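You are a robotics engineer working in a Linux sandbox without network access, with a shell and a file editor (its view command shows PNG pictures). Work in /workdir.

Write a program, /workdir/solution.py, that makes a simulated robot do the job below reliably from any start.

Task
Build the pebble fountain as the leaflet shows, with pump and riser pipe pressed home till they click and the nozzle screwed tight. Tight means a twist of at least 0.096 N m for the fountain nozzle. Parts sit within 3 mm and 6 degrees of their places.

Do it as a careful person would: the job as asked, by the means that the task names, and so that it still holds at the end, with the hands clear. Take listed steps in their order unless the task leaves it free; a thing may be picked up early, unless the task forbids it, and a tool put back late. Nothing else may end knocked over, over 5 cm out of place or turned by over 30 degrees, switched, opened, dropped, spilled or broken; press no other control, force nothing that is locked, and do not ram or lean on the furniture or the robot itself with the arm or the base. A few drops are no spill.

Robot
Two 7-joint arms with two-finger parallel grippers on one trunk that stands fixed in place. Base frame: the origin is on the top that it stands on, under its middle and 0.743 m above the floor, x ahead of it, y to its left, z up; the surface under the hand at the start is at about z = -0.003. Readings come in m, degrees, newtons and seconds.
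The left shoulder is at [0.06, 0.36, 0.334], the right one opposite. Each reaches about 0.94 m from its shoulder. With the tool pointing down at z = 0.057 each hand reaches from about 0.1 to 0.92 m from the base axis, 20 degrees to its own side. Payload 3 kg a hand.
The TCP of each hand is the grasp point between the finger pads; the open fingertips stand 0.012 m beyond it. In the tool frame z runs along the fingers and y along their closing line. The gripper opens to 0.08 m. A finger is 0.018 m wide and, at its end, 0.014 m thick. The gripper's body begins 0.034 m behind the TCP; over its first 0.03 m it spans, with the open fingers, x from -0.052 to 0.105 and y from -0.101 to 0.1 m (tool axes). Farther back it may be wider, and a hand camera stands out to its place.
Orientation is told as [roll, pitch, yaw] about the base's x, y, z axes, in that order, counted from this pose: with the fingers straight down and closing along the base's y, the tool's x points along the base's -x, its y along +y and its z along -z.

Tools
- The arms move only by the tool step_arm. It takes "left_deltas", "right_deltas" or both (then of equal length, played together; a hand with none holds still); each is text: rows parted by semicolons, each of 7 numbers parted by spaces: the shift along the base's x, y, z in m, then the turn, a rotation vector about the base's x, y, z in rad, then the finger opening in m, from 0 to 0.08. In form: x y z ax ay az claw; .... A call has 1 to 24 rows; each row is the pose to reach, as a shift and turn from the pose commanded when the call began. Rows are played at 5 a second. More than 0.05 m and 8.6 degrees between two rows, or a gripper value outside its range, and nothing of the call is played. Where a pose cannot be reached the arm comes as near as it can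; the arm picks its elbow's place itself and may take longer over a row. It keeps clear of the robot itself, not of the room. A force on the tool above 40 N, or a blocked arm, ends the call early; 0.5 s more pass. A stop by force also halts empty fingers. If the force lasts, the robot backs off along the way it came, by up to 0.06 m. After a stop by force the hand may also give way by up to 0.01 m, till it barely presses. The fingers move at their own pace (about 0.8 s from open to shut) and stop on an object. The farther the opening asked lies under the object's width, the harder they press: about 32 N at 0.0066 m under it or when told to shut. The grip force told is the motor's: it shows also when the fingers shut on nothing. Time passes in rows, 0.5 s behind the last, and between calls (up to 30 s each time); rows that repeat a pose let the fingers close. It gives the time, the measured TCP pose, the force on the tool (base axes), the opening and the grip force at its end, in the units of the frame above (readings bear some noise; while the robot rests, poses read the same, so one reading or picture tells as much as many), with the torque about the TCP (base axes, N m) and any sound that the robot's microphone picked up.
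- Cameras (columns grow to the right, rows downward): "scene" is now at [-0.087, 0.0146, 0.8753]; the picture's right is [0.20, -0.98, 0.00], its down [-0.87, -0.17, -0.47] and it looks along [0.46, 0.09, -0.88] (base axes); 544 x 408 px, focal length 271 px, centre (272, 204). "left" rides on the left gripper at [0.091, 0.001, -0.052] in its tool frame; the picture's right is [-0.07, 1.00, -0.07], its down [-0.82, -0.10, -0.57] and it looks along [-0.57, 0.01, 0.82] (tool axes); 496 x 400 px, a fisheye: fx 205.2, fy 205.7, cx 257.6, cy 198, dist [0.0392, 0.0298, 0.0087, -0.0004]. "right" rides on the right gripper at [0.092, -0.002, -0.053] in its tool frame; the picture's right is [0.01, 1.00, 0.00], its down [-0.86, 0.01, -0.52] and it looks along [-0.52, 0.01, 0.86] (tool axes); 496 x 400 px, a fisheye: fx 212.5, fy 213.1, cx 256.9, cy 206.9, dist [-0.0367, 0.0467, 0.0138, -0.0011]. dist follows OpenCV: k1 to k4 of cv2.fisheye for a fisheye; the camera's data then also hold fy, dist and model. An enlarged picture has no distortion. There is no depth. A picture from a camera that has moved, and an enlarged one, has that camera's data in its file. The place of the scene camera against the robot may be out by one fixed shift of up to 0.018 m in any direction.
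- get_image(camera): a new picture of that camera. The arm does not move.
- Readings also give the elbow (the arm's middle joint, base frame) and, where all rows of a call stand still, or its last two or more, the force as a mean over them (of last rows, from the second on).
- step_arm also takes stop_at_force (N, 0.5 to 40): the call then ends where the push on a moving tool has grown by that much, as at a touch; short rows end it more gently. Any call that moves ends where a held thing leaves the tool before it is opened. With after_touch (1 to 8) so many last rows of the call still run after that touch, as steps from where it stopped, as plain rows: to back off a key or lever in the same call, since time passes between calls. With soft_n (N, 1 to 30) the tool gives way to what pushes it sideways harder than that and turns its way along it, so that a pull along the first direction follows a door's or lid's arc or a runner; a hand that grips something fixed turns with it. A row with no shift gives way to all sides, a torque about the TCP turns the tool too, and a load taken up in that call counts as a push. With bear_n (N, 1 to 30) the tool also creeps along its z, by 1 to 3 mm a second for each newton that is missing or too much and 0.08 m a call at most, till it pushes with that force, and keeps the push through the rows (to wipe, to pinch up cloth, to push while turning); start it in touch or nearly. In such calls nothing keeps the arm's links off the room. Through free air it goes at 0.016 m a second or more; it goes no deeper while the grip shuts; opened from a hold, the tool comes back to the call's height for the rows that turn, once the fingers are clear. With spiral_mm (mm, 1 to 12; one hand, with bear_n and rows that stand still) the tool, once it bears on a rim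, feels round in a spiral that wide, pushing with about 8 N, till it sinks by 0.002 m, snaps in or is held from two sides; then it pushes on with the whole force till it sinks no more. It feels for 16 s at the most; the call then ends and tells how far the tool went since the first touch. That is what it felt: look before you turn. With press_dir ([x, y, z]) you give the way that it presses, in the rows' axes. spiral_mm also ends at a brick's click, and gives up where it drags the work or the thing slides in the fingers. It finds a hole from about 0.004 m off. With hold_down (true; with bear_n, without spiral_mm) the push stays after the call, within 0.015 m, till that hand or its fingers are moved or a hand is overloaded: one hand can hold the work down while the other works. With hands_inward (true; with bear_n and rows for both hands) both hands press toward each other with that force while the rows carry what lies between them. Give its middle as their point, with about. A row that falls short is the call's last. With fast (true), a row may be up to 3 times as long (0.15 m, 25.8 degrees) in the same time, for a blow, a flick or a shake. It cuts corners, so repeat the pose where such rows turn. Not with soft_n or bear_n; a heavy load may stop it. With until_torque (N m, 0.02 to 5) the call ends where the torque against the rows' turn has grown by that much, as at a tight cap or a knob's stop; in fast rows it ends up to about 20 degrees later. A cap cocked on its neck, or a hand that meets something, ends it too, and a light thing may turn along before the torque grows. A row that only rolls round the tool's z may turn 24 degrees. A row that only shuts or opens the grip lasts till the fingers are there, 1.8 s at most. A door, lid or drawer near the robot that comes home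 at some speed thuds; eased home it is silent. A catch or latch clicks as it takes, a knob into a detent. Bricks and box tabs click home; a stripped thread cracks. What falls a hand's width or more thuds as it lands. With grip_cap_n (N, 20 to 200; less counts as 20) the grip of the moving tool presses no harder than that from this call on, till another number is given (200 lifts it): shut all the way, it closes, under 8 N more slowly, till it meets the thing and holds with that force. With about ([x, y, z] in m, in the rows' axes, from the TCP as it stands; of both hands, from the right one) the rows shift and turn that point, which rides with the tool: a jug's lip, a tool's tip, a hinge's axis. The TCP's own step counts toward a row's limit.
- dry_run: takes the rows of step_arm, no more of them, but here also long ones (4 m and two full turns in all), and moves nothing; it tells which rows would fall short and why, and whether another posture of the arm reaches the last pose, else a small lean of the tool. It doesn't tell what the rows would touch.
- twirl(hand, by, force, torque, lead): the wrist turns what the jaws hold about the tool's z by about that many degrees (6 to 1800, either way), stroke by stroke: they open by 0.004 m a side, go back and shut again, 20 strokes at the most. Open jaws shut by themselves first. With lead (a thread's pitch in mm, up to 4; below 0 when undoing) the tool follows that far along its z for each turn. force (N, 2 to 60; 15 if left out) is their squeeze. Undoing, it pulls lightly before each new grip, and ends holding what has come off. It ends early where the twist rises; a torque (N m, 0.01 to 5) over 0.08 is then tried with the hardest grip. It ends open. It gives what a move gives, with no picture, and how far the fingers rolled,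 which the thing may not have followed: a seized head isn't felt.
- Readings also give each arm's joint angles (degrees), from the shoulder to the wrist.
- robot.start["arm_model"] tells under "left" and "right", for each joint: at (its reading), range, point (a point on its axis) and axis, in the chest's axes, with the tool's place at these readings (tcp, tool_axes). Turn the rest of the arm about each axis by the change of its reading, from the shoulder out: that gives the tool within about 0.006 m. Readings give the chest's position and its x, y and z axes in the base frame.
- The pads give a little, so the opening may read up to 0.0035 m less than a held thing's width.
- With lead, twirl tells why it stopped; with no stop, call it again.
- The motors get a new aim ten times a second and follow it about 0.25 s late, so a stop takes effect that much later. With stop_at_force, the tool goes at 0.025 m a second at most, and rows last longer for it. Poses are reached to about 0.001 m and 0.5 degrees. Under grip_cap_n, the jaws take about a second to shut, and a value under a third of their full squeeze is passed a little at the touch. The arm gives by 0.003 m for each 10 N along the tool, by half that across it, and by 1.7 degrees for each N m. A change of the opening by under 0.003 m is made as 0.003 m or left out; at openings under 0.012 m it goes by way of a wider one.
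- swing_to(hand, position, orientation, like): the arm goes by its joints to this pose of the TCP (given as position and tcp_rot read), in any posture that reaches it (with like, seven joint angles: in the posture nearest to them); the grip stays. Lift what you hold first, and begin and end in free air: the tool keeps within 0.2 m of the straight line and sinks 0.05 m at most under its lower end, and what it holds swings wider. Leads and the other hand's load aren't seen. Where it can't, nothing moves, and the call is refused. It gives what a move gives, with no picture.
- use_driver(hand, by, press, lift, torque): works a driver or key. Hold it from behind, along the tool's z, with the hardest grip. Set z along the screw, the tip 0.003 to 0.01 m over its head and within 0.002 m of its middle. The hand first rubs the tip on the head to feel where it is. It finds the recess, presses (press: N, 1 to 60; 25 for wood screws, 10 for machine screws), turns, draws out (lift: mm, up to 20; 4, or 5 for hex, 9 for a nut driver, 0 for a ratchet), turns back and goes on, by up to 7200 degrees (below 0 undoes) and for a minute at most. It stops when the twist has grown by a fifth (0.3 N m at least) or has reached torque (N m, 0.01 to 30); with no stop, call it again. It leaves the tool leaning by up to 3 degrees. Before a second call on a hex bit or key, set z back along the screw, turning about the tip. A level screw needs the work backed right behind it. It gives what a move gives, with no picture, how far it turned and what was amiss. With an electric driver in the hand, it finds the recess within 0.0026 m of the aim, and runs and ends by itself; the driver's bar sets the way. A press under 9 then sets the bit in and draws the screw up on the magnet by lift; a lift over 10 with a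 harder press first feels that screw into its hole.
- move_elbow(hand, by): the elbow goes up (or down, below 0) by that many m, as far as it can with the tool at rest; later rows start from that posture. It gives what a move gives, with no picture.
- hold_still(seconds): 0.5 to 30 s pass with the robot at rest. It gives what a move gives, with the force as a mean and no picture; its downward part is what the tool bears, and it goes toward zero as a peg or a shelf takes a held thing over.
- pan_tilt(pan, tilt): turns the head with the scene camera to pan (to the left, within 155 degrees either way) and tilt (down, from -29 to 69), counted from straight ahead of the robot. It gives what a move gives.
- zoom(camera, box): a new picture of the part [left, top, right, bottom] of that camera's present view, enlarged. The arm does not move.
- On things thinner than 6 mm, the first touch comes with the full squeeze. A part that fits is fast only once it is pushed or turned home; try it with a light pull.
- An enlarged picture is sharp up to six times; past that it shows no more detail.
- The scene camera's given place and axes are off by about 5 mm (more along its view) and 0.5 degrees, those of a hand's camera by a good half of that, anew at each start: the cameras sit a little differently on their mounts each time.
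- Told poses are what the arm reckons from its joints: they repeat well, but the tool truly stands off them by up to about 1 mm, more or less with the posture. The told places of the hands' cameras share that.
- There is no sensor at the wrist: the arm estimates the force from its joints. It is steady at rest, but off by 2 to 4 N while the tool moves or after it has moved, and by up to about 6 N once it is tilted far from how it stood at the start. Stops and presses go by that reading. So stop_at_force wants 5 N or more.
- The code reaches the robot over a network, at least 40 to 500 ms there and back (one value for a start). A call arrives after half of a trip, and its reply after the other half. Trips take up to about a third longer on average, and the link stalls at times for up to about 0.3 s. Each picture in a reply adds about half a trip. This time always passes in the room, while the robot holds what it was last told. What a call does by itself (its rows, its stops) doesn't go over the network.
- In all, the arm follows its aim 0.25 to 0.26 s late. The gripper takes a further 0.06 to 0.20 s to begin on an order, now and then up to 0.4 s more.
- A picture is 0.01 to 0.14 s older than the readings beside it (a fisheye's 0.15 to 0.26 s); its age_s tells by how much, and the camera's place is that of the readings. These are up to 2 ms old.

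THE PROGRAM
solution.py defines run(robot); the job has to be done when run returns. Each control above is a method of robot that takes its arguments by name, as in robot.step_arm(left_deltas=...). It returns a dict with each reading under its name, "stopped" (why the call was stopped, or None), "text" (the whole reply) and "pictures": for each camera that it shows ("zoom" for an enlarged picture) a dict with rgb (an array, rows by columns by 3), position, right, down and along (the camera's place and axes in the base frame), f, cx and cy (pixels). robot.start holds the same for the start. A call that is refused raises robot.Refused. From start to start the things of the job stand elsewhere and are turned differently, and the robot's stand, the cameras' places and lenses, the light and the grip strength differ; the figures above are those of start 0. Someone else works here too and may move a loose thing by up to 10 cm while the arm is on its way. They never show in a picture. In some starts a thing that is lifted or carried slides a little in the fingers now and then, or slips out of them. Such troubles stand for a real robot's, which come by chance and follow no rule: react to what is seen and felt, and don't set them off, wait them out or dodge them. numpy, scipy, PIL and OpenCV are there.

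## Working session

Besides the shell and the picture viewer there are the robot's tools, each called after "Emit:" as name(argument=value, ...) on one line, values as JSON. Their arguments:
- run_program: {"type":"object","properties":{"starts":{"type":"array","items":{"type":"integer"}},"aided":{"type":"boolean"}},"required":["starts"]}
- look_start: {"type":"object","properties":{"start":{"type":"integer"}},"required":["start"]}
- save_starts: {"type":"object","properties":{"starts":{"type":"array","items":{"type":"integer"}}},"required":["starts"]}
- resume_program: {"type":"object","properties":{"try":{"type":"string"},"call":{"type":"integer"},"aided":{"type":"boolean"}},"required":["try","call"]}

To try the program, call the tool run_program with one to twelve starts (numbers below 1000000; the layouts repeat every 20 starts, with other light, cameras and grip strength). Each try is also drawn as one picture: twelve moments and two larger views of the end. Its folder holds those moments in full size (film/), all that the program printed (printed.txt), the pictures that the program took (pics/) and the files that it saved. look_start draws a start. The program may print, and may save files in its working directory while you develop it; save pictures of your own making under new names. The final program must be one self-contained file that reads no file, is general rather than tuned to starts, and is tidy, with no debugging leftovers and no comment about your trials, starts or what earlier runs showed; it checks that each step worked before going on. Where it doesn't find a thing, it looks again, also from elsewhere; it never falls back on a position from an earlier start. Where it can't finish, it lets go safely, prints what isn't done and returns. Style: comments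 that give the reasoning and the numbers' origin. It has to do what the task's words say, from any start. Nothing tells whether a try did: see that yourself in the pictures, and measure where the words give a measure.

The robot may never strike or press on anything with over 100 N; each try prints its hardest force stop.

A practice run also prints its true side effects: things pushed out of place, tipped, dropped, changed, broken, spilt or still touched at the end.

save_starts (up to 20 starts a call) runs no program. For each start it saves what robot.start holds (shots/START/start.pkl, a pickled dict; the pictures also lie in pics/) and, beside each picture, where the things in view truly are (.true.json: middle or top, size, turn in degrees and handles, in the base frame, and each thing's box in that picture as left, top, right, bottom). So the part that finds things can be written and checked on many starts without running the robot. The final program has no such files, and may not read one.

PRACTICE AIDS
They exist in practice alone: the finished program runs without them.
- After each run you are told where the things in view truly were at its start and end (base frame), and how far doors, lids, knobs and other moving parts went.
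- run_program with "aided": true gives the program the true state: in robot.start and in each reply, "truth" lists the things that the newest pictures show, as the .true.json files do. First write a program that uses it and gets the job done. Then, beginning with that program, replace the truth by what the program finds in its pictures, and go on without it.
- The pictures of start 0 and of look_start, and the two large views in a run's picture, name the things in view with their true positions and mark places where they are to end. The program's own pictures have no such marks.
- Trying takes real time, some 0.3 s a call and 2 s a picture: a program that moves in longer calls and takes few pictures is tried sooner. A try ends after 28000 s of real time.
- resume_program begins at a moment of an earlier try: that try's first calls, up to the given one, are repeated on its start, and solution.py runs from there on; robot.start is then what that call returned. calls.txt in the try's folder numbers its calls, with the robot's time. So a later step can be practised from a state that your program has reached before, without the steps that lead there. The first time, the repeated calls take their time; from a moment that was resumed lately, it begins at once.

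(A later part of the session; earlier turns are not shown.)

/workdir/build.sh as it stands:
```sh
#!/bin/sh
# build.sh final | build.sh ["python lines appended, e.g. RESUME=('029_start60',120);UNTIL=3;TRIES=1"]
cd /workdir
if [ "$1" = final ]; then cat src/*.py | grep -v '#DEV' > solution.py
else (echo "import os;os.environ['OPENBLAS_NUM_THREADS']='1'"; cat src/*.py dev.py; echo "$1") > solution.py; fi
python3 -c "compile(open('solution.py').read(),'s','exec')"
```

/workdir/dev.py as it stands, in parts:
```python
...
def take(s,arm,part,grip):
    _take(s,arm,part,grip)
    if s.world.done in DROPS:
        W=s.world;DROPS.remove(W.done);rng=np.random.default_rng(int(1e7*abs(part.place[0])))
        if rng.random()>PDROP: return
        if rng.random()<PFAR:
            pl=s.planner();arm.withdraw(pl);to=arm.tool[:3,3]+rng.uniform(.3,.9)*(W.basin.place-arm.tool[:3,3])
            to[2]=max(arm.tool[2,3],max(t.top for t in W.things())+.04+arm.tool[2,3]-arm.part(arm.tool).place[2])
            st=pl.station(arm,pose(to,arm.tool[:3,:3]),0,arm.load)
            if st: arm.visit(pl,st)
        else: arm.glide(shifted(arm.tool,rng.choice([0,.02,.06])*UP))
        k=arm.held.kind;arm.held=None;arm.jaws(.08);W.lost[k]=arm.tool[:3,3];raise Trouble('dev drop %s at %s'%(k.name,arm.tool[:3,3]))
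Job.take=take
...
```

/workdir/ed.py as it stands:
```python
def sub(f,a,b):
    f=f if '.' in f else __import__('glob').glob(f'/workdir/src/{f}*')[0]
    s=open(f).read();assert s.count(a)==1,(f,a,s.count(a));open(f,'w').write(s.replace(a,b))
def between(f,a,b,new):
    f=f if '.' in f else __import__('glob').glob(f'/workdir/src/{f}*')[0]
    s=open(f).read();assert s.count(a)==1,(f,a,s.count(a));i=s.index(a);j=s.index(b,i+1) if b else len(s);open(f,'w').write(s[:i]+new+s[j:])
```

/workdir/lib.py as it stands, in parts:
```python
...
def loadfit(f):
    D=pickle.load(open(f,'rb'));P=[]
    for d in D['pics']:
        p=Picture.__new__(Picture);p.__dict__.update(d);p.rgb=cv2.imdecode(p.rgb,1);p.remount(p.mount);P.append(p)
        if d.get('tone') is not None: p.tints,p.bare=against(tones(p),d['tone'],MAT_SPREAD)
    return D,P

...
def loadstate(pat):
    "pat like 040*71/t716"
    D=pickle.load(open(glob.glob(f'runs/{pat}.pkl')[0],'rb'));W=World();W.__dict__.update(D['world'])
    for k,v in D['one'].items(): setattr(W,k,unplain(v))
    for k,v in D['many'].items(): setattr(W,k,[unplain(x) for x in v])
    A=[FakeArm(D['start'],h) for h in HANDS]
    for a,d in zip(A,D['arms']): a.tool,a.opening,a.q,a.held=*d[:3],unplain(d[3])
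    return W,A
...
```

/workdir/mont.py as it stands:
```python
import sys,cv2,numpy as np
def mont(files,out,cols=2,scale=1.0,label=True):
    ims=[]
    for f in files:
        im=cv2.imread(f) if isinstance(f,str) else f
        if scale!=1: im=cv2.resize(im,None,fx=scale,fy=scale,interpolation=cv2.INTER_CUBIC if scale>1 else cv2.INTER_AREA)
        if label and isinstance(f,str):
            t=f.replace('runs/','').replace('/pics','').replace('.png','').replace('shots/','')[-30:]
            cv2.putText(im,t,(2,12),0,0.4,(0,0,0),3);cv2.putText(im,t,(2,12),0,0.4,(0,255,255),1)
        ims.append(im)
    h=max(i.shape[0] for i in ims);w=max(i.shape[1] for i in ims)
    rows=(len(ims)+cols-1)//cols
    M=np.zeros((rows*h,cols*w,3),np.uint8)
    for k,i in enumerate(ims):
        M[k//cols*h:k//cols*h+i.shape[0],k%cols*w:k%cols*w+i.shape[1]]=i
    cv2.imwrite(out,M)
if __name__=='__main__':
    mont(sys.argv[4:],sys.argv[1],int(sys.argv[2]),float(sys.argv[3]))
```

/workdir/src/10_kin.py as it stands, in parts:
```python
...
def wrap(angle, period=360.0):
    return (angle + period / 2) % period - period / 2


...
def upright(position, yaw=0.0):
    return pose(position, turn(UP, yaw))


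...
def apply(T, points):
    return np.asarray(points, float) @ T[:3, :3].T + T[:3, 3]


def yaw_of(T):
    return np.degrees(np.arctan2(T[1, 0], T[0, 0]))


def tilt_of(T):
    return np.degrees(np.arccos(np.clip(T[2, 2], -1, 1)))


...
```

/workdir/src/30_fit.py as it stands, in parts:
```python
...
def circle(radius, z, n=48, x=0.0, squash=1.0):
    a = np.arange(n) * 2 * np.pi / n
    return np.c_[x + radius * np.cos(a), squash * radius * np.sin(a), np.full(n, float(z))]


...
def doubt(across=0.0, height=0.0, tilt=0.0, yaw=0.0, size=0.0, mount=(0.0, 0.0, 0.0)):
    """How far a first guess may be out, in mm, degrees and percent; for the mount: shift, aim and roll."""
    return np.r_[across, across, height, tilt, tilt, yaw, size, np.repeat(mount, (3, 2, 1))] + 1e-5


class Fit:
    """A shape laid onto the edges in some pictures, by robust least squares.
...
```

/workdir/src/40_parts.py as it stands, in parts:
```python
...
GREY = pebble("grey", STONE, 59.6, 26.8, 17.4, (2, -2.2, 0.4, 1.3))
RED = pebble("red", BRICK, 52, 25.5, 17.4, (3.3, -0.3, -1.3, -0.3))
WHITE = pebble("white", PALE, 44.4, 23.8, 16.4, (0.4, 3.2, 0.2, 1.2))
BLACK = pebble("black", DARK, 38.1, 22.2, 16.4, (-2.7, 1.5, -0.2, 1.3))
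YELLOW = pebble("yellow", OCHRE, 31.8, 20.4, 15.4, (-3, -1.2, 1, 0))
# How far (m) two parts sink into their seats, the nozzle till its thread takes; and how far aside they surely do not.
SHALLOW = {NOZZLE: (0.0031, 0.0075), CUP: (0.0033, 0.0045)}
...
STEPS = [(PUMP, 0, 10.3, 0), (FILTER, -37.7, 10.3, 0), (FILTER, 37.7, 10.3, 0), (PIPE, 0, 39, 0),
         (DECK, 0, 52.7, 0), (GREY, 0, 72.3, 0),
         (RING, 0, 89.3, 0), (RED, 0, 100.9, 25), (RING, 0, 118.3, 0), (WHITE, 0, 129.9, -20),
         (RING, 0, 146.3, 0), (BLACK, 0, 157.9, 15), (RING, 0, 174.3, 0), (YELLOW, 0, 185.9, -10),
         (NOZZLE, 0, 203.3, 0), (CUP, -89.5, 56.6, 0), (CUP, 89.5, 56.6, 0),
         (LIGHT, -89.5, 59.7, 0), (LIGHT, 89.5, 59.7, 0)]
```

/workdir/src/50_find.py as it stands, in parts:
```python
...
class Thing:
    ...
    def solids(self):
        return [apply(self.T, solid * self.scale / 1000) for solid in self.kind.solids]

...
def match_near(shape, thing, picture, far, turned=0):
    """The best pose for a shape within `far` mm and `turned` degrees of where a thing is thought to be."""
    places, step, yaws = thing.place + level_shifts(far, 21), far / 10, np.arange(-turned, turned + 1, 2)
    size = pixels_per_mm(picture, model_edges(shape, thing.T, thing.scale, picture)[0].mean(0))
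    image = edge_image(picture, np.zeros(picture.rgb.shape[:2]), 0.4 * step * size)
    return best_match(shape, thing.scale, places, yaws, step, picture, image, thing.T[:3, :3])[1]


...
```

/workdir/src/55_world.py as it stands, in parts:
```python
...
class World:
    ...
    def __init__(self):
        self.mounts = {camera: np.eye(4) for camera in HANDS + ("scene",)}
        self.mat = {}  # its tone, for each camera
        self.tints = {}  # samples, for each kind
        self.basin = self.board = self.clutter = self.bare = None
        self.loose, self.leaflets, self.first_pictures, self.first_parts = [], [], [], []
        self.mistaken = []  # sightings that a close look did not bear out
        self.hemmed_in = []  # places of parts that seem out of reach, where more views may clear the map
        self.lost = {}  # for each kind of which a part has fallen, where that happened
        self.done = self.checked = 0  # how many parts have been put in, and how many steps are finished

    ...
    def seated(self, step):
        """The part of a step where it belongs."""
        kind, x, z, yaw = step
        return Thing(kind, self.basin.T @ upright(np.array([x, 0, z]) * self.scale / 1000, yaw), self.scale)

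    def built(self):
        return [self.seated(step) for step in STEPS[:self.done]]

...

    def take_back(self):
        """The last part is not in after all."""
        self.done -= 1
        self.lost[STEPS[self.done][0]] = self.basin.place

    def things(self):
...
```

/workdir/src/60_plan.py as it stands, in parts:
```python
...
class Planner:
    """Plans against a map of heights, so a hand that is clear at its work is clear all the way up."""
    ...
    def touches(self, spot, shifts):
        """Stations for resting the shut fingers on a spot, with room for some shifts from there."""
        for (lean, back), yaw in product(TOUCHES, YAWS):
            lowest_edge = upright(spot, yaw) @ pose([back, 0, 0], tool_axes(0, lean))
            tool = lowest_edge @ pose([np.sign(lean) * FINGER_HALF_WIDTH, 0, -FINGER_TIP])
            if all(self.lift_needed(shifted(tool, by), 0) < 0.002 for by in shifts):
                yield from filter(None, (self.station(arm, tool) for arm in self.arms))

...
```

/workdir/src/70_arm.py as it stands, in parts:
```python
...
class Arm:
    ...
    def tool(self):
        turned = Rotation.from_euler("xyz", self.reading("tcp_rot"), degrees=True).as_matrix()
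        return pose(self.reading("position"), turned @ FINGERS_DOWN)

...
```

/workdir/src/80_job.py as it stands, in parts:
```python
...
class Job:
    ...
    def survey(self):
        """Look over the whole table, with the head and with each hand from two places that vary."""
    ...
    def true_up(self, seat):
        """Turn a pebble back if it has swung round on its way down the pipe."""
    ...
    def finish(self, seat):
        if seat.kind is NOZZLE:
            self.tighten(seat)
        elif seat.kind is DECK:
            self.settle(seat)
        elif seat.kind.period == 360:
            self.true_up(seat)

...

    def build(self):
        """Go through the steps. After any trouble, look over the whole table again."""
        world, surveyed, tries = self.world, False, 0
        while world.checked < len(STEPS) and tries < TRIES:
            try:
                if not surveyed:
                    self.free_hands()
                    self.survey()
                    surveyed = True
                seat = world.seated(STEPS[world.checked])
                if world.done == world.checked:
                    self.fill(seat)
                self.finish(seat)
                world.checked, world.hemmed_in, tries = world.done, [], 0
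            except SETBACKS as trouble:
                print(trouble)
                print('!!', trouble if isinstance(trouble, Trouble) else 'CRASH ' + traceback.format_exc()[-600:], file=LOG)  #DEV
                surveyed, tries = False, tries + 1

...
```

```bash
cd /workdir && cat src/70_arm.py
```

```text
# ---------------------------------------------------------------- moving and looking

TOUCH = 6       # N: the least push that the arms tell from their own noise
EMPTY = 0.004   # m: fingers that are shut further than this hold nothing
LEAST_SQUEEZE, FULL_SQUEEZE = 20, 200  # N: the range of grip_cap_n
BEARING = 0.002  # m: aiming so far into a thing presses on it with about 5 N
CREEP = 0.0015  # m a row; a stop comes 0.25 s late, which at this pace adds only some 6 N


class Arm:
    """One arm. Its moves count from the measured pose, so each makes up for what the last one fell short."""

    def __init__(self, rig, hand):
        self.rig, self.hand = rig, hand
        self.kinematics = Kinematics(rig.readings, hand)
        self.stand = stand_balls(self.kinematics.shoulder)
        self.neighbour = None           # spheres round the other arm, which is parked
        self.opening = WIDEST
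        self.lens = Picture(rig.readings["pictures"][hand], self.tool @ SIGHT)
        self.held = None                # the part in the fingers, in the tool's frame
        self.failures = []              # poses at which something went wrong
        self.trail = []                 # the postures from which its latest swings began

    def reading(self, name):
        return self.rig.readings[f"{self.hand}_{name}"]

    @property
    def tool(self):
        turned = Rotation.from_euler("xyz", self.reading("tcp_rot"), degrees=True).as_matrix()
        return pose(self.reading("position"), turned @ FINGERS_DOWN)

    @property
    def q(self):
        return np.array(self.reading("joint angles"))

    @property
    def width(self):
        return self.reading("gripper_width")

    @property
    def load(self):
        return load_balls(self.held, np.eye(4)) if self.held else NO_LOAD

    def part(self, tool):
        return self.held.at(tool @ self.held.T)

    def boxes(self):
        _, upper, fore = arm_balls(self.kinematics, self.q)
        return cubes(np.r_[upper[0], fore[0], self.stand]) + self.hand_boxes(self.tool)

    def hand_boxes(self, tool):
        return [tool @ B for B in PALM + fingers(self.width)]

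    def view_from(self, tool):
        """What the hand's camera would have in view from a pose."""
        view = copy(self.lens)
        view.carrier, view.screens = tool @ SIGHT, self.hand_boxes(tool)
        view.remount(self.rig.world.mounts[self.hand])
        return view

    def picture(self, around=None, screens=()):
        """A new picture, enlarged to the points `around` if there are any."""
        box = None if around is None else self.view_from(self.tool).frame(around)
        return self.rig.picture(self.hand, box, self.tool @ SIGHT, screens)

    def do(self, control, **arguments):
        stopped = self.rig.do(control, **arguments)
        if self.held and (self.width < EMPTY or "left the tool" in str(stopped)):
            kind, self.held = self.held.kind, None
            self.rig.world.lost[kind] = self.tool[:3, 3]
            raise Trouble(f"the {kind.name} slipped out of the fingers")
        return stopped

    def play(self, poses, **how):
        """Go through some poses, one a row; tells whether the hand got to the last."""
        start = self.tool
        rows = [[*(T - start)[:3, 3], *rotvec(T[:3, :3] @ start[:3, :3].T), self.opening] for T in poses]
        text = "; ".join(" ".join(f"{value:.5f}" for value in row) for row in rows)
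        stopped = self.do("step_arm", **{self.hand + "_deltas": text}, **how)
        return not stopped and np.linalg.norm((poses[-1] - self.tool)[:3, 3]) < 0.005

    def follow(self, poses, **how):
        return all(self.play(poses[k:k + 24], **how) for k in range(0, len(poses), 24))

    def glide(self, T, step=0.025, rest=0, **how):
        """Go straight to a pose at `step` m a row, then stay for `rest` rows."""
        start = self.tool
        shift, twist = (T - start)[:3, 3], rotvec(T[:3, :3] @ start[:3, :3].T)
        count = 1 + int(max(np.linalg.norm(shift) / step, np.linalg.norm(twist) / 0.1))
        poses = [pose(start[:3, 3] + share * shift, from_rotvec(share * twist) @ start[:3, :3])
                 for share in np.arange(1, count + 1) / count] + [T] * rest
        return self.follow(poses, **how)

    def move(self, T, **how):
        """A glide through free air. It ends at rest, since pictures are a quarter of a second old."""
        if not self.glide(T, rest=3, **how) and (self.rig.readings["stopped"] or not self.glide(T, rest=3, **how)):
            self.failures.append(T)
            raise Trouble(f"the {self.hand} hand fell short: {self.rig.readings['stopped'] or 'out of reach'}")

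    def rise(self, by):
        self.move(shifted(self.tool, by * UP), step=0.01)

    def above(self, T):
        return (self.tool - T)[2, 3]

    def jaws(self, opening, squeeze=FULL_SQUEEZE):
        self.opening = opening
        self.play([self.tool] * (6 if squeeze == FULL_SQUEEZE else 12), grip_cap_n=squeeze)

    def push(self, force):
        """Press straight down with that force, then ease off.

        The arm gives by 0.4 mm a newton. Aiming no deeper keeps the palm off a part that slides in the fingers."""
        self.glide(shifted(self.tool, -(0.002 + 0.0004 * force) * UP), 0.0007, stop_at_force=force)
        for _ in range(8):
            if self.reading("contact_force")[2] > TOUCH:
                self.play([shifted(self.tool, 0.002 * UP)])

    def swing(self, a, b):
        """Go from one posture to another, in legs short enough that the tool's path stays nearly straight."""
        path = self.kinematics.forward(np.linspace(a, b, 15))[0]
        places, T = path[:, :3, 3], path[-1]
        bulge = np.linalg.norm(places - np.linspace(places[0], places[-1], 15), axis=1).max()
        if bulge < 0.12 and places[[0, -1], 2].min() - places[:, 2].min() < 0.03 and self.swing_to(T, b):
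            return
        if abs(b - a).max() < 20:  # the robot refuses to swing close to its own body, but it will glide there
            self.move(T)
        else:
            self.swing(a, (a + b) / 2)
            self.swing((a + b) / 2, b)

    def swing_to(self, T, like):
        """Tells whether the robot agreed."""
        angles = Rotation.from_matrix(T[:3, :3] @ FINGERS_DOWN).as_euler("xyz", degrees=True)
        try:
            stopped = self.do("swing_to", hand=self.hand, position=T[:3, 3].tolist(), orientation=angles.tolist(),
                              like=like.tolist())
        except Refusal:
            return False
        if stopped or abs(self.q - like).max() > 25:
            raise Trouble(f"the {self.hand} arm did not swing as planned: {stopped}")
        return True

    def withdraw(self, planner, least=0.0):
        """Rise straight up until the hand is free to swing."""
        rise = planner.rise_needed(self.tool, least, self.load)
        if rise > 0.007:
            self.glide(shifted(self.tool, rise * UP))

    def travel(self, planner, goals):
        """Swing to one of some postures. If that fails, start higher up and go another way."""
        held = self.held
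        for attempt in range(5):
            self.withdraw(planner, 0.08 * (attempt > 0 and self.tool[2, 3] < 0.4))
            try:
                for q in planner.route(self, goals, self.load, self.rig.random, direct=attempt < 2):
                    self.trail = self.trail[-11:] + [self.q]
                    self.swing(self.q, q)
                return
            except Trouble:
                if attempt == 4 or held is not self.held:
                    raise

    def park(self, planner):
        if abs(self.q - PARKED).max() > 10:
            self.travel(planner, [PARKED])

    def visit(self, planner, station):
        """Come to rest above a station, with the other arm out of the way."""
        for other in self.rig.arms:
            if other is not self:
                other.park(planner)
        held = self.held
        try:
            self.travel(planner, station.postures)
        except Trouble:
            if held is self.held:
                self.failures.append(station.tool)
            raise
        self.move(shifted(station.tool, station.rise * UP))


class Rig:
    """The robot, with its latest readings."""

    def __init__(self, robot, world):
        self.robot, self.world, self.readings = robot, world, robot.start
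        self.random = np.random.default_rng(0)
        self.clicks = 0
        self.arms = [Arm(self, hand) for hand in HANDS]
        for arm, other in (self.arms, self.arms[::-1]):
            T, upper, fore = arm_balls(other.kinematics, PARKED)
            arm.neighbour = np.r_[other.stand, upper[0], fore[0], hand_balls(T, NO_LOAD)[0]]

    def do(self, control, **arguments):
        """Call a control; returns why it stopped early, if it did."""
        try:
            self.readings = getattr(self.robot, control)(**arguments)
        except self.robot.Refused as refusal:
            raise Refusal(f"{control} was refused: {refusal}") from None
        self.clicks += any(word in str(self.readings.get("heard")) for word in ("snap", "click"))
        return self.readings["stopped"]

    def picture(self, camera, box=None, carrier=None, screens=()):
        if box is None:
            data = self.robot.get_image(camera=camera)["pictures"][camera]
        else:
            data = self.robot.zoom(camera=camera, box=box)["pictures"]["zoom"]
        body = cubes(POST_BALLS[:-1]) + [B for arm in self.arms for B in arm.boxes()]
        picture = Picture(data, carrier, self.world.mounts[camera], body, box is None)
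        picture.screens += [B for thing in screens for B in thing.boxes()]
        return picture
```

```bash
cd /workdir && ls runs/059_start169/f0[789]*pkl | xargs -n1 basename | tr '\n' ' '; cat > tmp/x.py <<'E'
exec(open('lib.py').read())
W,A=loadstate('059*169/s561')
seat=W.seated(STEPS[7])
for f in sorted(glob.glob('runs/059_start169/f0[789]*pkl')+glob.glob('runs/059_start169/f1[01]*pkl')):
    if not('whole' in f or 'lie' in f):continue
    D,P=loadfit(f);p=P[0];p.screens=p.screens[:0]
    g=match_near(RED.shape,seat,p,2,30)
    fit=Fit(RED.shape,[p],g,seat.scale,doubt(2,3,yaw=3),2)
    print(f[-18:],'%.2f %.1f'%(fit.support,wrap(yaw_of(fit.T)-yaw_of(seat.T))))
E
timeout 300 ./py tmp/x.py; sed -n 570,584p runs/059_start169/log.txt | cut -c1-190
```

```text
f07_048_examine.pkl f07_049_take.pkl f07_050_examine.pkl f07_051_take.pkl f07_052_hold.pkl f07_053_whole.pkl f07_054_seat.pkl f07_055_lie.pkl f08_056_examine.pkl f08_057_take.pkl f08_058_hold.pkl f08_059_whole.pkl f08_060_seat.pkl f09_061_examine.pkl f09_062_examine.pkl f09_063_take.pkl f09_064_sized.pkl f09_065_examine.pkl f09_066_take.pkl f09_067_sized.pkl f09_068_examine.pkl f09_069_take.pkl f09_070_hold.pkl f09_071_whole.pkl f09_072_seat.pkl f09_073_lie.pkl /f07_053_whole.pkl 0.23 -14.0
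69/f07_055_lie.pkl 0.78 0.1
/f08_059_whole.pkl 0.42 0.5
/f09_071_whole.pkl 0.47 -10.3
69/f09_073_lie.pkl 0.54 -10.2
/f10_081_whole.pkl 0.22 31.0
/f11_086_whole.pkl 0.20 30.2
69/f11_088_lie.pkl 0.61 -10.3
  fit 09_072_seat white pebble sup 0.84/0.47 mv [-0.3 -0.3 -0.6] at [405.4  21.   29.3] -105.5 sc 0.998
628 968 move<feel_down<insert l [402.6  19.5 233.7] F [0.5, -1.8, 0.2] w 0.0454 34.1  
629 969 feel_down<insert l [404.   19.7 227.6] F [0.3, -0.6, -0.5] w 0.0454 34.0  
630 970 feel_down<insert l [402.8  18.7 221.6] F [0.9, 0.8, -2.4] w 0.0454 34.5  
631 973 feel_down<insert l [403.1  19.7 203.7] F [1.4, -1.0, -0.9] w 0.0454 34.1  
632 977 feel_down<insert l [403.2  19.6 140.2] F [-0.4, -1.8, -2.8] w 0.0454 34.1  
633 978 feel_down<insert l [403.7  18.8 136.6] F [0.5, -2.3, 1.0] w 0.0454 34.0 STOP stopped in row 3 (left hand): the force on the tool changed by as much 
  in white pebble: left 0.5 short 0.0 depth 82.0 off [-0.34 -0.28 -0.58] 0.00 err [ 0.5  -0.61] [-0.08 -0.12 -0.04]
634 980 jaws<let_go l [403.7  18.8 136.6] F [0.7, -2.6, 0.6] w 0.0534 0.0  
635 983 move<rise l [402.8  19.5 186.4] F [1.4, 1.2, -1.6] w 0.0534 0.2  
636 984 withdraw<travel<visit l [402.9  19.4 230.6] F [1.3, -0.3, -0.1] w 0.0534 0.2  
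637 985 swing_to<travel<visit<look_at<arms_over<measure_turn l [401.1 -30.4 325.8] F [1.4, 1.1, 0.1] w 0.0534 0.0  
638 987 move<visit<look_at l [400.9 -29.9 325.4] F [0.0, 1.2, 1.1] w 0.0534 0.1  
  fit 09_073_lie white pebble sup 0.94/0.70 mv [0.1 0.  0.7 0.1] at [405.   20.6 121.4] -125.4 sc 0.998
  in lie [ 0.5  -0.59  0.68] 0.10
```

```bash
cd /workdir && cat src/60_plan.py
```

```text
# ---------------------------------------------------------------- planning

PARKED = np.array([-35.0, -35, 0, 130, 0, 85, 0])  # folded up and swung outward, for either arm
AT_EASE = np.array([0.0, 20, 0, 120, 0, 60, -45])
HOVER = 0.09    # m above its work from where a hand takes its first look
PLAY = 0.004    # m between a part and each open finger
KEEP_OFF, SQUEEZE = 0.036, 0.018  # m: the robot stops so far from its own body, or up to so much nearer
MOST_FALL = 0.015  # m that a part may be let fall on the mat, if the hand can go no lower
EASY = 6        # what a move costs that is made in postures with little strain
NO_LOAD = np.zeros((0, 4))
YAWS = np.arange(0, 360, 15)
ANY_LEAN = (0, 10, -10, 20, -20, 30, -30, 45, 52, 60, -38, -45)  # beyond these, the hand meets the table
FEW_LEANS = (0, 20, -20, 45)
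# Ways to rest the fingers on a spot: their lean, and how far (m) they stay back from it.
TOUCHES = ((0, 0), (-25, 0), (25, 0), (45, 0), (52, 0), (56, 0.002), (59, 0.006))

# Where a hand works: the tool's pose, the height above it at which swings end, and the postures up there.
Station = namedtuple("Station", "arm tool rise postures strain")
# Taking a part at a station and bringing it to a goal (None: into the open), through the air or dragged.
Move = namedtuple("Move", "cost part take goal dragged")


@lru_cache(maxsize=None)
def hand_skin(opening_mm):
    """Points on the hand, and the room (m) to be left under each: only the fingers feel a touch."""
    palm, pads = skin(PALM, 0.008), skin(fingers(opening_mm / 1000), 0.005)
    return np.r_[palm, pads], np.r_[np.full(len(palm), 0.003), np.zeros(len(pads))]


def look_up(heights, step, points):
    cell = np.clip(np.rint((points[..., :2] - MAP_FROM) / step), 0, np.array(heights.shape) - 1).astype(int)
    return heights[cell[..., 0], cell[..., 1]]


def stamp(heights, cloud, margin):
    hull = cv2.convexHull(np.float32(cloud[:, :2]))
    grown = (hull + circle(margin, 0, 12)[:, :2] - MAP_FROM).reshape(-1, 2)
    corners = cv2.convexHull(np.int32(16 * grown[:, ::-1] / FINE))
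    cv2.fillConvexPoly(heights, corners, cloud[:, 2].max() + 0.0005, shift=4)


def load_balls(part, tool):
    """Spheres round a held part, in the tool's frame."""
    points = apply(inverse(tool), skin(part.boxes(), 0.02))
    return balls(list(0.025 * np.unique(np.rint(points / 0.025), axis=0)), 0.02)


def tips_height(tool):
    return apply(tool, rectangle(FINGER_HALF_WIDTH, 0, FINGER_TIP))[:, 2].min()


def width_across(part, tool):
    """How wide the part is where the fingers close on it."""
    cloud = np.concatenate([solid for solid in part.solids() if solid[:, 2].max() > tips_height(tool)]) - tool[:3, 3]
    contour = along_loop(cloud[cv2.convexHull(np.float32(1000 * cloud[:, :2]), returnPoints=False)[:, 0]], 100, UP)[0]
    closing = tool[:3, 1]
    return np.ptp(contour[abs(contour @ np.cross(closing, UP)) < FINGER_HALF_WIDTH + 0.002] @ closing)


def opening_for(part, tool):
    return max(0.028, width_across(part, tool) + 2 * PLAY)


def grip_on(part, yaw, lean):
    """The tool's pose with the fingers' lowest edge at the part's grip height, beside its middle."""
    a = np.radians(abs(lean))
    height = part.kind.grip * part.scale / 1000 + FINGER_TIP * np.cos(a) + FINGER_HALF_WIDTH * np.sin(a)
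    # 3 mm toward the wrist at full lean: that centres the pads' lowest corners, and the pipe passes the palm.
    return part.T @ upright([0, 0, 0], yaw) @ pose([0.003 * lean / 45, 0, height], tool_axes(0, lean))


def equivalents(thing):
    """All poses in which a part looks as it does in this one."""
    return [thing.T @ upright([0, 0, 0], yaw) for yaw in YAWS if yaw % (thing.kind.period or 1) == 0]


def squared(part, tool):
    """The part as the closing jaws leave it: between them, with its nearest pair of sides square to them."""
    closing, rotation = tool[:3, 1], part.T[:3, :3]
    x, y, z = closing @ rotation
    normal = max(np.diag([x, y, z]) if part.kind.period else np.array([[x, y, 0], [0, 0, z]]), key=np.linalg.norm)
    middle = part.middle - closing * (closing @ (part.middle - tool[:3, 3]))
    return part.posed(middle, between(rotation @ normal, closing) @ rotation)


def grips_on(part, leans, step):
    """Poses of the tool for taking a part, each with how much higher (m) it may stay, and a price."""
    kind, metres = part.kind, part.scale / 1000
    if tilt_of(part.T) < 30:
        spare = np.ptp(kind.solids[0][:, 2]) * metres / (2 if kind in SHEER else 4)
        for lean, yaw in product(leans, range(0, 360, max(step, kind.grip_period))):
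            yield grip_on(part, yaw, lean), spare, 0
    if not part.fallen or kind is DECK or kind is PIPE and not part.tumbled:
        return
    # A fallen part is also taken with the fingers level, from wherever they hardly turn it as they close.
    facing = [np.degrees(np.arctan2(y, x)) for x, y, z in part.T[:3, 2 * (not kind.period):3].T if abs(z) < 0.98]
    yaws = np.unique(np.add.outer(facing or [0], range(0, 360, 90 if kind.period else 30)).round() % 360)
    cloud = np.concatenate(part.solids())
    yaws = [yaw for yaw in yaws if np.ptp(cloud @ turn(UP, yaw)[:, 1]) < WIDEST - 2 * PLAY]
    jolts = [abs(np.concatenate(squared(part, upright(part.middle, yaw)).solids()) - cloud).max() for yaw in yaws]
    deep, longest = min(0.009, part.middle[2] - part.bottom - 0.0016), kind.halves.argmax()
    length = part.T[:3, longest] * kind.halves[longest] * metres
    for lean, (yaw, jolt), share in product(leans, zip(yaws, jolts), (0, 0.4, -0.4, 0.75, -0.75)):
        tool = upright(part.middle + share * length, yaw) @ pose([0.003 * lean / 45, 0, 0], tool_axes(0, lean))
        off_middle = (kind.radius > 30) * 0.4 + (kind is PIPE)
        if jolt < min(jolts) + 0.005 and abs(share) <= off_middle * (abs(unit(length) @ tool[:3, 1]) < 0.5):
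            down = tips_height(tool) - tool[2, 3] + deep
            yield shifted(tool, -down * UP), deep, 3 * (not part.tumbled) + 300 * jolt + 3 * abs(share)


def rests(held, opening):
    """Ways to put a held part on level ground, the most upright first. From a slant it falls onto its foot."""
    axis, easy = held.T[:3, 2], tool_axes(0, 10).T @ UP
    steepest = np.degrees(np.arctan(held.kind.halves[:2].min() / held.kind.waist)) - 5
    for tilt in [0, *np.arange(10, steepest, 5), 90, tilt_of(pose(rotation=between(easy, UP)) @ held.T)]:
        up = turn(unit(np.cross(axis, easy)), tilt) @ axis  # the vertical, in the tool's frame
        rest = held.resting(between(up @ held.T[:3, :3], UP))
        lowest = apply(rest.T @ inverse(held.T), hand_skin(round(1000 * opening))[0])[:, 2].min()
        if up[2] < -0.35 and lowest > -MOST_FALL:
            yield rest


class Planner:
    """Plans against a map of heights, so a hand that is clear at its work is clear all the way up."""

    def __init__(self, world, arms, leave_out=None, doubtful=0.01):
        self.world, self.arms = world, arms
        self.floors, self.known = {}, {}
        ratio = round(COARSE / FINE)
        rough = world.surroundings()
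        rough = np.maximum(rough, cv2.dilate(rough * (rough > 0.05), disc(doubtful / COARSE)))
        self.heights = np.float32(world.table + look_up(rough, COARSE, map_cells(FINE, 0)))
        if leave_out and leave_out.fallen:
            # Low clutter round a fallen part is the part itself, or the wood on which it lies.
            around = np.full_like(self.heights, -1)
            stamp(around, np.concatenate(leave_out.solids()) + 0.03 * UP, 0.035)
            low = self.heights < around
            self.heights[low] = np.minimum(self.heights[low], max(leave_out.bottom, world.table))
        if world.basin:
            stamp(self.heights, world.basin.solids()[0], 0.002)
            for hollow in HOLLOWS:
                stamp(self.heights, apply(world.basin.T, hollow * world.scale / 1000), 0)
        # Loose things have only been seen from afar, to about 5 mm.
        solids = [(solid[:, 2].max(), solid, margin)
                  for things, margin in ((world.built(), 0.0015), ([world.board] + world.loose, 0.004))
                  for thing in things if thing not in (None, leave_out) for solid in thing.solids()]
        for leaflet, share in product(world.leaflets, np.linspace(0, 1, 60)):  # a ramp, with its prop behind
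            back, half, top = LEAFLET_FACE[3] * leaflet.scale / 1000
            stair = apply(leaflet.T, rectangle(back, half, share * top, (1 + share) * back))
            solids.append((stair[0, 2], stair, 0.004 + 0.008 * share))
        tops = np.full_like(self.heights, world.table)
        for _, solid, margin in sorted(solids, key=first):
            stamp(tops, solid, margin)
        self.heights = np.maximum(self.heights, tops)
        self.coarse = cv2.dilate(self.heights, np.ones((ratio, ratio), np.uint8))[::ratio, ::ratio]

    def lift_needed(self, tool, opening):
        """How far the hand has to stay above this pose."""
        key = round(1000 * opening), tuple(np.round(tool, 4).ravel())
            points, room = hand_skin(key[0])
            points = apply(tool, points)
            self.known[key] = max(0.0, np.max(look_up(self.heights, FINE, points) + room - points[:, 2]))

    def passes(self, part):
        """Whether a carried part is 8 mm above all that is under it."""
        points = skin(part.boxes(), 0.008)
        return np.all(points[:, 2] > look_up(self.heights, FINE, points) + 0.008)

    def sunk(self, spheres):
        """How far each sphere of each posture would have to rise to keep about 15 mm off all on the map."""
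        depths = -spheres[..., 2]
        sizes = np.rint((spheres[:1, :, 3].ravel() + 0.015) / COARSE).astype(int)
        for size in set(sizes):
            if size not in self.floors:
                steps = np.arange(-size, size + 1)
                bowl = COARSE * np.sqrt(np.maximum(size**2 - steps**2 - steps[:, None]**2, 0))
                self.floors[size] = ndimage.grey_dilation(self.coarse, footprint=disc(size), structure=bowl)
            depths[:, sizes == size] += look_up(self.floors[size], COARSE, spheres[:, sizes == size])
        return depths

    def aloft(self, spheres):
        return np.all(self.sunk(spheres) < 0, 1)

    def margins(self, arm, q, load=None):
        """For each posture: whether it keeps off the room, and what it has to spare to its joints' ends and the robot.

        Without `load`, the hand may be down at its work."""
        T, upper, fore = arm_balls(arm.kinematics, q)
        hand = hand_balls(T, NO_LOAD if load is None else load)
        links = np.concatenate([upper, fore], 1)
        pairs = ((links, arm.neighbour), (hand, arm.neighbour), (hand, arm.stand), (hand, upper), (fore, arm.stand),
                 (fore[:, 5:], upper[:, :2]))
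        # The robot goes right up to the post, whose spheres are generous at its foot, where only the hand comes.
        gaps = [gap(*pair) for pair in pairs] + [gap(links, POST_BALLS) + 0.006, gap(hand, POST_BALLS) + 0.026]
        spare = np.c_[(arm.kinematics.slack(q) - 4) / 100, np.column_stack(gaps) - KEEP_OFF,
                      3 * berth(carried(T, HAND_OUTLINE)) - SQUEEZE]
        # The first two spheres are the shoulder, which only turns on the spot.
        return self.aloft(links[:, 2:]) & (load is None or self.aloft(hand)), spare

    def rise_needed(self, tool, least, load):
        """How far straight up the hand has to go before it may swing."""
        spheres = hand_balls(tool[None], load, 0.01)
        over_all = self.world.table + TALLEST + spheres[..., 3] - spheres[..., 2]  # no height helps with the wall
        return max(least, np.minimum(self.sunk(spheres), over_all).max() + 0.005)

    def station(self, arm, tool, least=HOVER, load=NO_LOAD):
        """The postures from which this arm can go straight down to a pose; None if there are none."""
        key = arm, round(least, 3), len(load) > 0, tuple(np.round(tool, 3).ravel())
            kinematics, rise = arm.kinematics, self.rise_needed(tool, least, load)
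            q = kinematics.postures(tool)
            strain = np.zeros(len(q))
            for lift, carrying in ((0, None), (rise / 2, None), (rise / 2, load)):
                if not len(q):
                    break
                q = np.nan_to_num(kinematics.follow(q, lift * UP), nan=999) if lift else q
                clear, spare = self.margins(arm, q, carrying)
                squeezed = -spare.min(1, initial=0) / SQUEEZE
                clear &= squeezed < 1
                q = q[clear]
                strain = np.maximum(strain[clear], kinematics.strain(q, AT_EASE) + 10 * squeezed[clear])
            strain += np.minimum(abs(q - arm.q).max(1) / 40, 1) + abs(q - arm.q).sum(1) / 1000
            strain += 8 * sum(np.allclose(tool[:2], T[:2], atol=[0.3] * 3 + [0.03]) for T in arm.failures)
            self.known[key] = Station(arm, tool, rise, q[np.argsort(strain)[:8]], strain.min()) if len(q) else None

    def can_sidestep(self, arm, tool, offset):
        """Whether the hand, which is straight above `tool`, can go sideways from there with what it holds."""
        down = arm.kinematics.follow(arm.q, (tool - arm.tool)[:3, 3])
        q = np.nan_to_num(np.r_[down, arm.kinematics.follow(np.nan_to_num(down), offset)], nan=999)
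        clear, spare = self.margins(arm, q)
        return clear[1] and np.all(spare[1] >= np.minimum(spare[0], 0)) and all(
            self.lift_needed(shifted(T, -0.01 * UP), arm.width) == 0 and (not arm.held or self.passes(arm.part(T)))
            for T in (shifted(tool, share * offset) for share in (1, 0.67, 0.33)))

    def passable(self, arm, path, load):
        """Whether straight lines in joint space through some postures are clear, and nowhere tighter than their ends."""
        legs = [np.linspace(a, b, 2 + int(abs(b - a).max() / 2)) for a, b in zip(path, path[1:])]
        clear, spare = self.margins(arm, np.concatenate(legs), load)
        # An arm that already stands too near something in the room gets 10 degrees to come clear.
        clear[:6] |= not clear[0]
        return clear.all() and np.all(spare > spare[[0, -1]].min(0, initial=0.003) - 0.003)

    def ways(self, arm, goals, load, rng, direct):
        """Paths to try: straight, then over the top, then along two trees that grow from both ends."""
        def moved(q, by):
            there = arm.kinematics.follow(q, by)[0]
            return there if np.isfinite(there).all() else q

        def nearest(tree, q):
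            return min(tree, key=lambda branch: np.linalg.norm(branch[-1] - q))

        for goal, by in product(goals[:4 * direct], (0, 0.1, 0.2, 0.3)):
            yield [arm.q, moved(arm.q, by * UP), moved(goal, by * UP), goal]
        trees = [[arm.q]], [[goal] for goal in goals]
        for q in arm.trail[::-1]:  # the way by which it came may be the only way out
            if self.passable(arm, [trees[0][-1][-1], q], load):
                trees[0].append(trees[0][-1] + [q])
        for k in range(800):
            tree, other = trees[k % 2], trees[1 - k % 2]
            branch = tree[rng.integers(len(tree))]
            if rng.random() < 0.4:
                q = moved(branch[-1], rng.normal([0, 0, 0.04], 0.07))
            else:  # folded up, an arm has room to turn any way
                folded = PARKED + np.r_[rng.uniform(-30, 110), rng.normal(0, 50 * rng.random(), 6)]
                branch = nearest(tree, folded) if rng.random() < 0.5 else branch
                q = branch[-1] + min(1, 1.3 * rng.random()) * (folded - branch[-1])
            clear, spare = self.margins(arm, q, load)
            root, tip = arm.kinematics.forward([branch[0], q])[0][:, 2, 3]
            if clear[0] and spare.min() > 0 and tip > min(root, 0.3) and self.passable(arm, [branch[-1], q], load):
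                tree.append(branch + [q])
                yield (tree[-1] + nearest(other, q)[::-1])[::-1 if k % 2 else 1]

    def route(self, arm, goals, load, rng, direct):
        """Postures to pass from the present one to one of the goals."""
        for path in self.ways(arm, goals, load, rng, direct):
            if self.passable(arm, path, load):
                for skip in range(len(path) - 2, 0, -1):
                    if direct and self.passable(arm, [path[skip - 1], path[skip + 1]], load):
                        del path[skip]
                return path[1:]
        raise Trouble(f"the {arm.hand} arm finds no clear way")

    def takes(self, part, leans, step=15):
        """Stations for taking the part, `step` degrees apart, each with the fingers' opening and their load."""
        for grip, spare, price in grips_on(part, leans, step):
            opening = opening_for(part, grip)
            higher = self.lift_needed(grip, opening)
            if opening <= WIDEST and higher <= spare:
                grip = shifted(grip, higher * UP)
                load = load_balls(part, grip)
                for arm in self.arms:
                    station = self.station(arm, grip, self.rise_needed(grip, HOVER, load))
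                    if station:
                        yield station._replace(strain=station.strain + 400 * higher + price), opening, load

    def touches(self, spot, shifts):
        """Stations for resting the shut fingers on a spot, with room for some shifts from there."""
        for (lean, back), yaw in product(TOUCHES, YAWS):
            lowest_edge = upright(spot, yaw) @ pose([back, 0, 0], tool_axes(0, lean))
            tool = lowest_edge @ pose([np.sign(lean) * FINGER_HALF_WIDTH, 0, -FINGER_TIP])
            if all(self.lift_needed(shifted(tool, by), 0) < 0.002 for by in shifts):
                yield from filter(None, (self.station(arm, tool) for arm in self.arms))

    def delivery(self, arm, tool, opening, load, most_drop=0.0, clearance=0.0):
        """The station for letting go of a part, as near above this pose as the hand fits."""
        drop = self.lift_needed(tool, opening)
        if drop > most_drop + 0.0005:
            return None
        station = self.station(arm, shifted(tool, drop * UP), clearance - drop + 0.05, load)
        return station and station._replace(strain=station.strain + 50 * drop)

    def transfer(self, part, goal, leans, step=15, **limits):
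        """The easiest way for one hand to carry a part to a goal."""
        best = None
        for rank, lean in enumerate(leans):
            if best and best.cost < EASY + rank:  # easy enough: the later leans are second choices
                break
            for (take, opening, load), T in product(self.takes(part, [lean], step), equivalents(goal)):
                leave = self.delivery(take.arm, T @ inverse(part.T) @ take.tool, opening, load, **limits)
                if leave and (not best or take.strain + leave.strain + rank < best.cost):
                    best = Move(take.strain + leave.strain + rank, part, take, goal, False)
        return best

    def laid_out(self, part, yaws):
        """A resting part put on bare mat, turned in each of some ways; the roomiest and handiest places first."""
        cells = map_cells(COARSE, self.world.table)
        bare = (self.coarse < self.world.table + 0.001) & self.world.bare
        for x, y, radius in ROBOT_FEET:
            bare &= np.linalg.norm(cells[..., :2] - [x, y], axis=2) > radius
        room = COARSE * ndimage.distance_transform_edt(bare)
        merit = np.minimum(room, 0.11) - 0.12 * np.linalg.norm(cells[..., :2] - [0.4, 0], axis=2)
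        merit[room < 0.02] = -np.inf
        while np.isfinite(merit.max()):
            spot = cells.reshape(-1, 3)[merit.argmax()]
            merit[np.linalg.norm(cells - spot, axis=2) < 0.1] = -np.inf
            for laid in (part.at(upright(spot, yaw) @ part.T) for yaw in yaws):
                if look_up(room, COARSE, skin(laid.boxes(), COARSE)).min() > 0:
                    yield laid

    def limits(self, seat):
        """How far the part may drop into its seat, and from how high above it has to come."""
        entry = max(thing.top for thing in [self.world.basin] + self.world.built() if thing.overlaps(seat))
        return dict(most_drop=seat.kind.drop / 1000, clearance=entry - seat.place[2])

    def fitting(self, part, seat):
        """A move that brings the part straight to its seat."""
        if part.tumbled:  # only the pipe is long enough to be set upright by a level hand
            return self.transfer(part, seat, (30, 15, 45, 0, -30, -15), **self.limits(seat)) if part.kind is PIPE else None
        return self.transfer(part, seat, part.kind.leans, **self.limits(seat))

    def righting(self, part):
        """A move that puts a tumbled part in the open, as nearly upright as the grip on it allows."""
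        best = None
        for lean in ANY_LEAN:
            for take, opening, _ in self.takes(part, [lean]):
                for rest in islice(rests(part.at(inverse(take.tool) @ squared(part, take.tool).T), opening), 1):
                    move = Move(take.strain + 1.5 * EASY + tilt_of(rest.T) / 6, part, take, None, False)
                    best = min(best or move, move, key=first)
            if best and best.cost < 2.5 * EASY:
                break
        return best

    def layings(self, part, seat):
        """Moves that lay the part out in the open, turned to suit the next move."""
        step = 15 if any(self.takes(part, ANY_LEAN)) else 5
        turns = np.array([0, 90, 45, -45, -90, 135, -135, 180])[:part.kind.period // 45 or 1]
        most = 8 * len(turns) * any(self.takes(part, ANY_LEAN, step))
        for staged in islice(self.laid_out(part.resting(np.eye(3)), yaw_of(seat.T) + turns), most):
            later = self.fitting(staged, seat)
            move = later and self.transfer(part, staged, ANY_LEAN, step, most_drop=0.002)
            if move:
                yield move._replace(cost=move.cost + later.cost)

    def staging(self, part, seat):
        """The easiest of those moves; the longer it has looked, the less it asks."""
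        best = None
        for count, move in enumerate(() if part.tumbled else self.layings(part, seat)):
            best = min(best or move, move, key=first)
            if best.cost < 2 * EASY + 3 + count + max(0, best.take.strain - EASY):  # no place mends a hard take
                break
        return best or part.fallen and self.righting(part)

    def dragging(self, part, seat):
        """A move that slides the part, under the shut fingers, to where a hand can take it with ease."""
        summit = np.r_[part.middle[:2], part.top]
        if part.kind is PIPE or not any(self.touches(summit, [0 * UP])):  # the pipe would topple
            return None
        underside = skin(part.boxes(), 0.004)
        for by in np.concatenate([circle(radius, 0, 16) for radius in (0.03, 0.06, 0.1, 0.15)]):
            shifts, goal = np.linspace(0 * by, by, 9), part.at(shifted(part.T, by))
            uneven = np.mean(abs(look_up(self.heights, FINE, underside + shifts[:, None]) - part.bottom) > 0.005, 1)
            if uneven.max() > uneven[0] or not any(take.strain < EASY for take, *_ in self.takes(goal, FEW_LEANS, 30)):
                continue
            # The more the fingers lean, the sooner they slide off.
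            rated = [(at.strain + 10 * (1 + at.tool[2, 2]), at) for at in self.touches(summit, shifts)]
            for cost, station in sorted(rated, key=first):
                postures = station.postures
                for share in (0.25, 0.5, 1):
                    there = station.arm.kinematics.follow(postures, share * by - station.rise * UP)
                    clear, spare = self.margins(station.arm, np.nan_to_num(there, nan=999))
                    postures = postures[clear & np.all(spare > (share / 2 - 1) * SQUEEZE, 1)]
                if len(postures):
                    cost += EASY * (2.5 + 3 * part.tumbled)  # for the moves still to come
                    return Move(cost, part, station._replace(postures=postures), goal, True)
        return None
```

```bash
cd /workdir && cat > tmp/x.py <<'E'
exec(open('lib.py').read())
W,A=loadstate('059*169/s790')
for done in (9,11,14):
  W.done=done;pl=Planner(W,A)
  for k in range(5,done,2):
    seat=W.seated(STEPS[k]);L,Wd,H=seat.kind.solids[0].max(0)*seat.scale/1000;out=[]
    for askew in (-10,10):
      for sh in (.72,.85):
        n=[]
        for end in (1,-1):
          spot=apply(seat.T@upright([0,0,0],askew),[sh*end*L,0,H])
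          n.append(sorted({round(180-tilt_of(s.tool)) for s in pl.touches(spot,circle(.005,0,6))})[:1])
        out.append(str(n).replace(' ',''))
    print(done,seat.kind.name,*out)
E
timeout 500 ./py tmp/x.py
```

```text
9 grey pebble [[],[]] [[59],[59]] [[],[]] [[],[]]
9 red pebble [[25],[45]] [[25],[25]] [[45],[45]] [[25],[25]]
11 grey pebble [[],[]] [[],[]] [[],[]] [[],[]]
11 red pebble [[],[]] [[],[]] [[],[]] [[56],[56]]
11 white pebble [[45],[45]] [[25],[25]] [[45],[45]] [[25],[25]]
14 grey pebble [[],[]] [[],[]] [[],[]] [[],[]]
14 red pebble [[],[]] [[],[]] [[],[]] [[],[]]
14 white pebble [[],[]] [[],[]] [[],[]] [[],[]]
14 black pebble [[],[]] [[],[]] [[],[]] [[],[]]
14 yellow pebble [[25],[0]] [[0],[0]] [[0],[0]] [[0],[0]]
```

```bash
cd /workdir && cat > tmp/e.py <<'E'
exec(open('ed.py').read())
sub('55','''        self.done = self.checked = 0''','''        self.jolted = False  # whether a part has fallen since the stack was last looked at
        self.done = self.checked = 0''')
sub('55','''    def take_back(self):
        """The last part is not in after all."""
        self.done -= 1
        self.lost[STEPS[self.done][0]] = self.basin.place
''','''    def lose(self, kind, place):
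        self.lost[kind], self.jolted = place, True

    def take_back(self):
        """The last part is not in after all."""
        self.done -= 1
        self.lose(STEPS[self.done][0], self.basin.place)
''')
sub('70','self.rig.world.lost[kind] = self.tool[:3, 3]','self.rig.world.lose(kind, self.tool[:3, 3])')
sub('40','''# How far (m) two parts sink''','''PEBBLES = (GREY, RED, WHITE, BLACK, YELLOW)
# How far (m) two parts sink''')
sub('80','elif seat.kind.period == 360:','elif seat.kind in PEBBLES:')
sub('80','''    def build(self):''','''    def mend_stack(self):
        """A falling part may have struck the top pebble and turned it."""
        pebbles = [thing for thing in self.world.built() if thing.kind in PEBBLES]
        jolted, self.world.jolted = self.world.jolted, False
        if pebbles and jolted:
            self.true_up(pebbles[-1])

    def build(self):''')
sub('80','''                    self.survey()
                    surveyed = True
''','''                    self.survey()
                    self.mend_stack()
                    surveyed = True
''')
s=open('dev.py').read().replace("W.lost[k]=arm.tool[:3,3]","W.lose(k,arm.tool[:3,3])");open('dev.py','w').write(s)
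E
./py tmp/e.py && ./build.sh "DROPS=[3,4];UNTIL=5;PFAR=.7;STEPS[1:3]=[];DROPS=[2];UNTIL=3"
```

```text
(no output)
```

Emit:
run_program(starts=[172,174,175,176,177])

```text
start 172: the simulator could not run this start; take another

start 174: the simulator could not run this start; take another

start 175: the simulator could not run this start; take another

start 176: the simulator could not run this start; take another

start 177: the simulator could not run this start; take another
```

```bash
cd /workdir; free -m; ps aux --sort=-rss | head -8 | cut -c1-160; df -h . /tmp | cat; ls runs | tail -6; ls -la runs/$(ls runs | tail -1) | head
```

```text
               total        used        free      shared  buff/cache   available
Mem:            3984         297        3720          13         181        3687
Swap:              0           0           0
USER       PID %CPU %MEM    VSZ   RSS TTY      STAT START   TIME COMMAND
root         1  0.4  0.3  67252 15076 ?        S<Ll 02:29   4:42 /process_api --firecracker-init --addr 0.0.0.0:2024 --max-ws-buffer-size 32768 --block-local-co
agent      450  0.0  0.1   6296  5352 ?        Ss   02:29   0:01 bash /dev/fd/3
agent    16944  0.0  0.1   7112  4220 ?        R    19:15   0:00 ps aux --sort=-rss
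agent    16939  0.0  0.0   6296  3544 ?        S    19:15   0:00 bash /dev/fd/3
agent    16946  0.0  0.0   7696  3412 ?        S    19:15   0:00 cut -c1-160
agent    16945  0.0  0.0   7696  3196 ?        S    19:15   0:00 head -8
Filesystem      Size  Used Avail Use% Mounted on
/dev/vda        252G   15G   67G  19% /
/dev/vda        252G   15G   67G  19% /
059_start173
060_start172
060_start174
060_start175
060_start176
060_start177
total 19200
drwxr-xr-x   4 agent agent    4096 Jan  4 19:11 .
drwxr-xr-x 174 agent agent    4096 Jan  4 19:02 ..
drwxr-xr-x   2 agent agent   20480 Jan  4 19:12 .link
-rw-r--r--   1 agent agent  200294 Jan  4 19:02 f00_001_calibrate.pkl
-rw-r--r--   1 agent agent   21171 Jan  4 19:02 f00_001_calibrate_0.jpg
-rw-r--r--   1 agent agent   17623 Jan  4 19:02 f00_001_calibrate_1.jpg
-rw-r--r--   1 agent agent  194687 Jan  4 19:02 f00_002_calibrate.pkl
-rw-r--r--   1 agent agent   19883 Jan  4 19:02 f00_002_calibrate_0.jpg
-rw-r--r--   1 agent agent   17347 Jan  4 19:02 f00_002_calibrate_1.jpg
```

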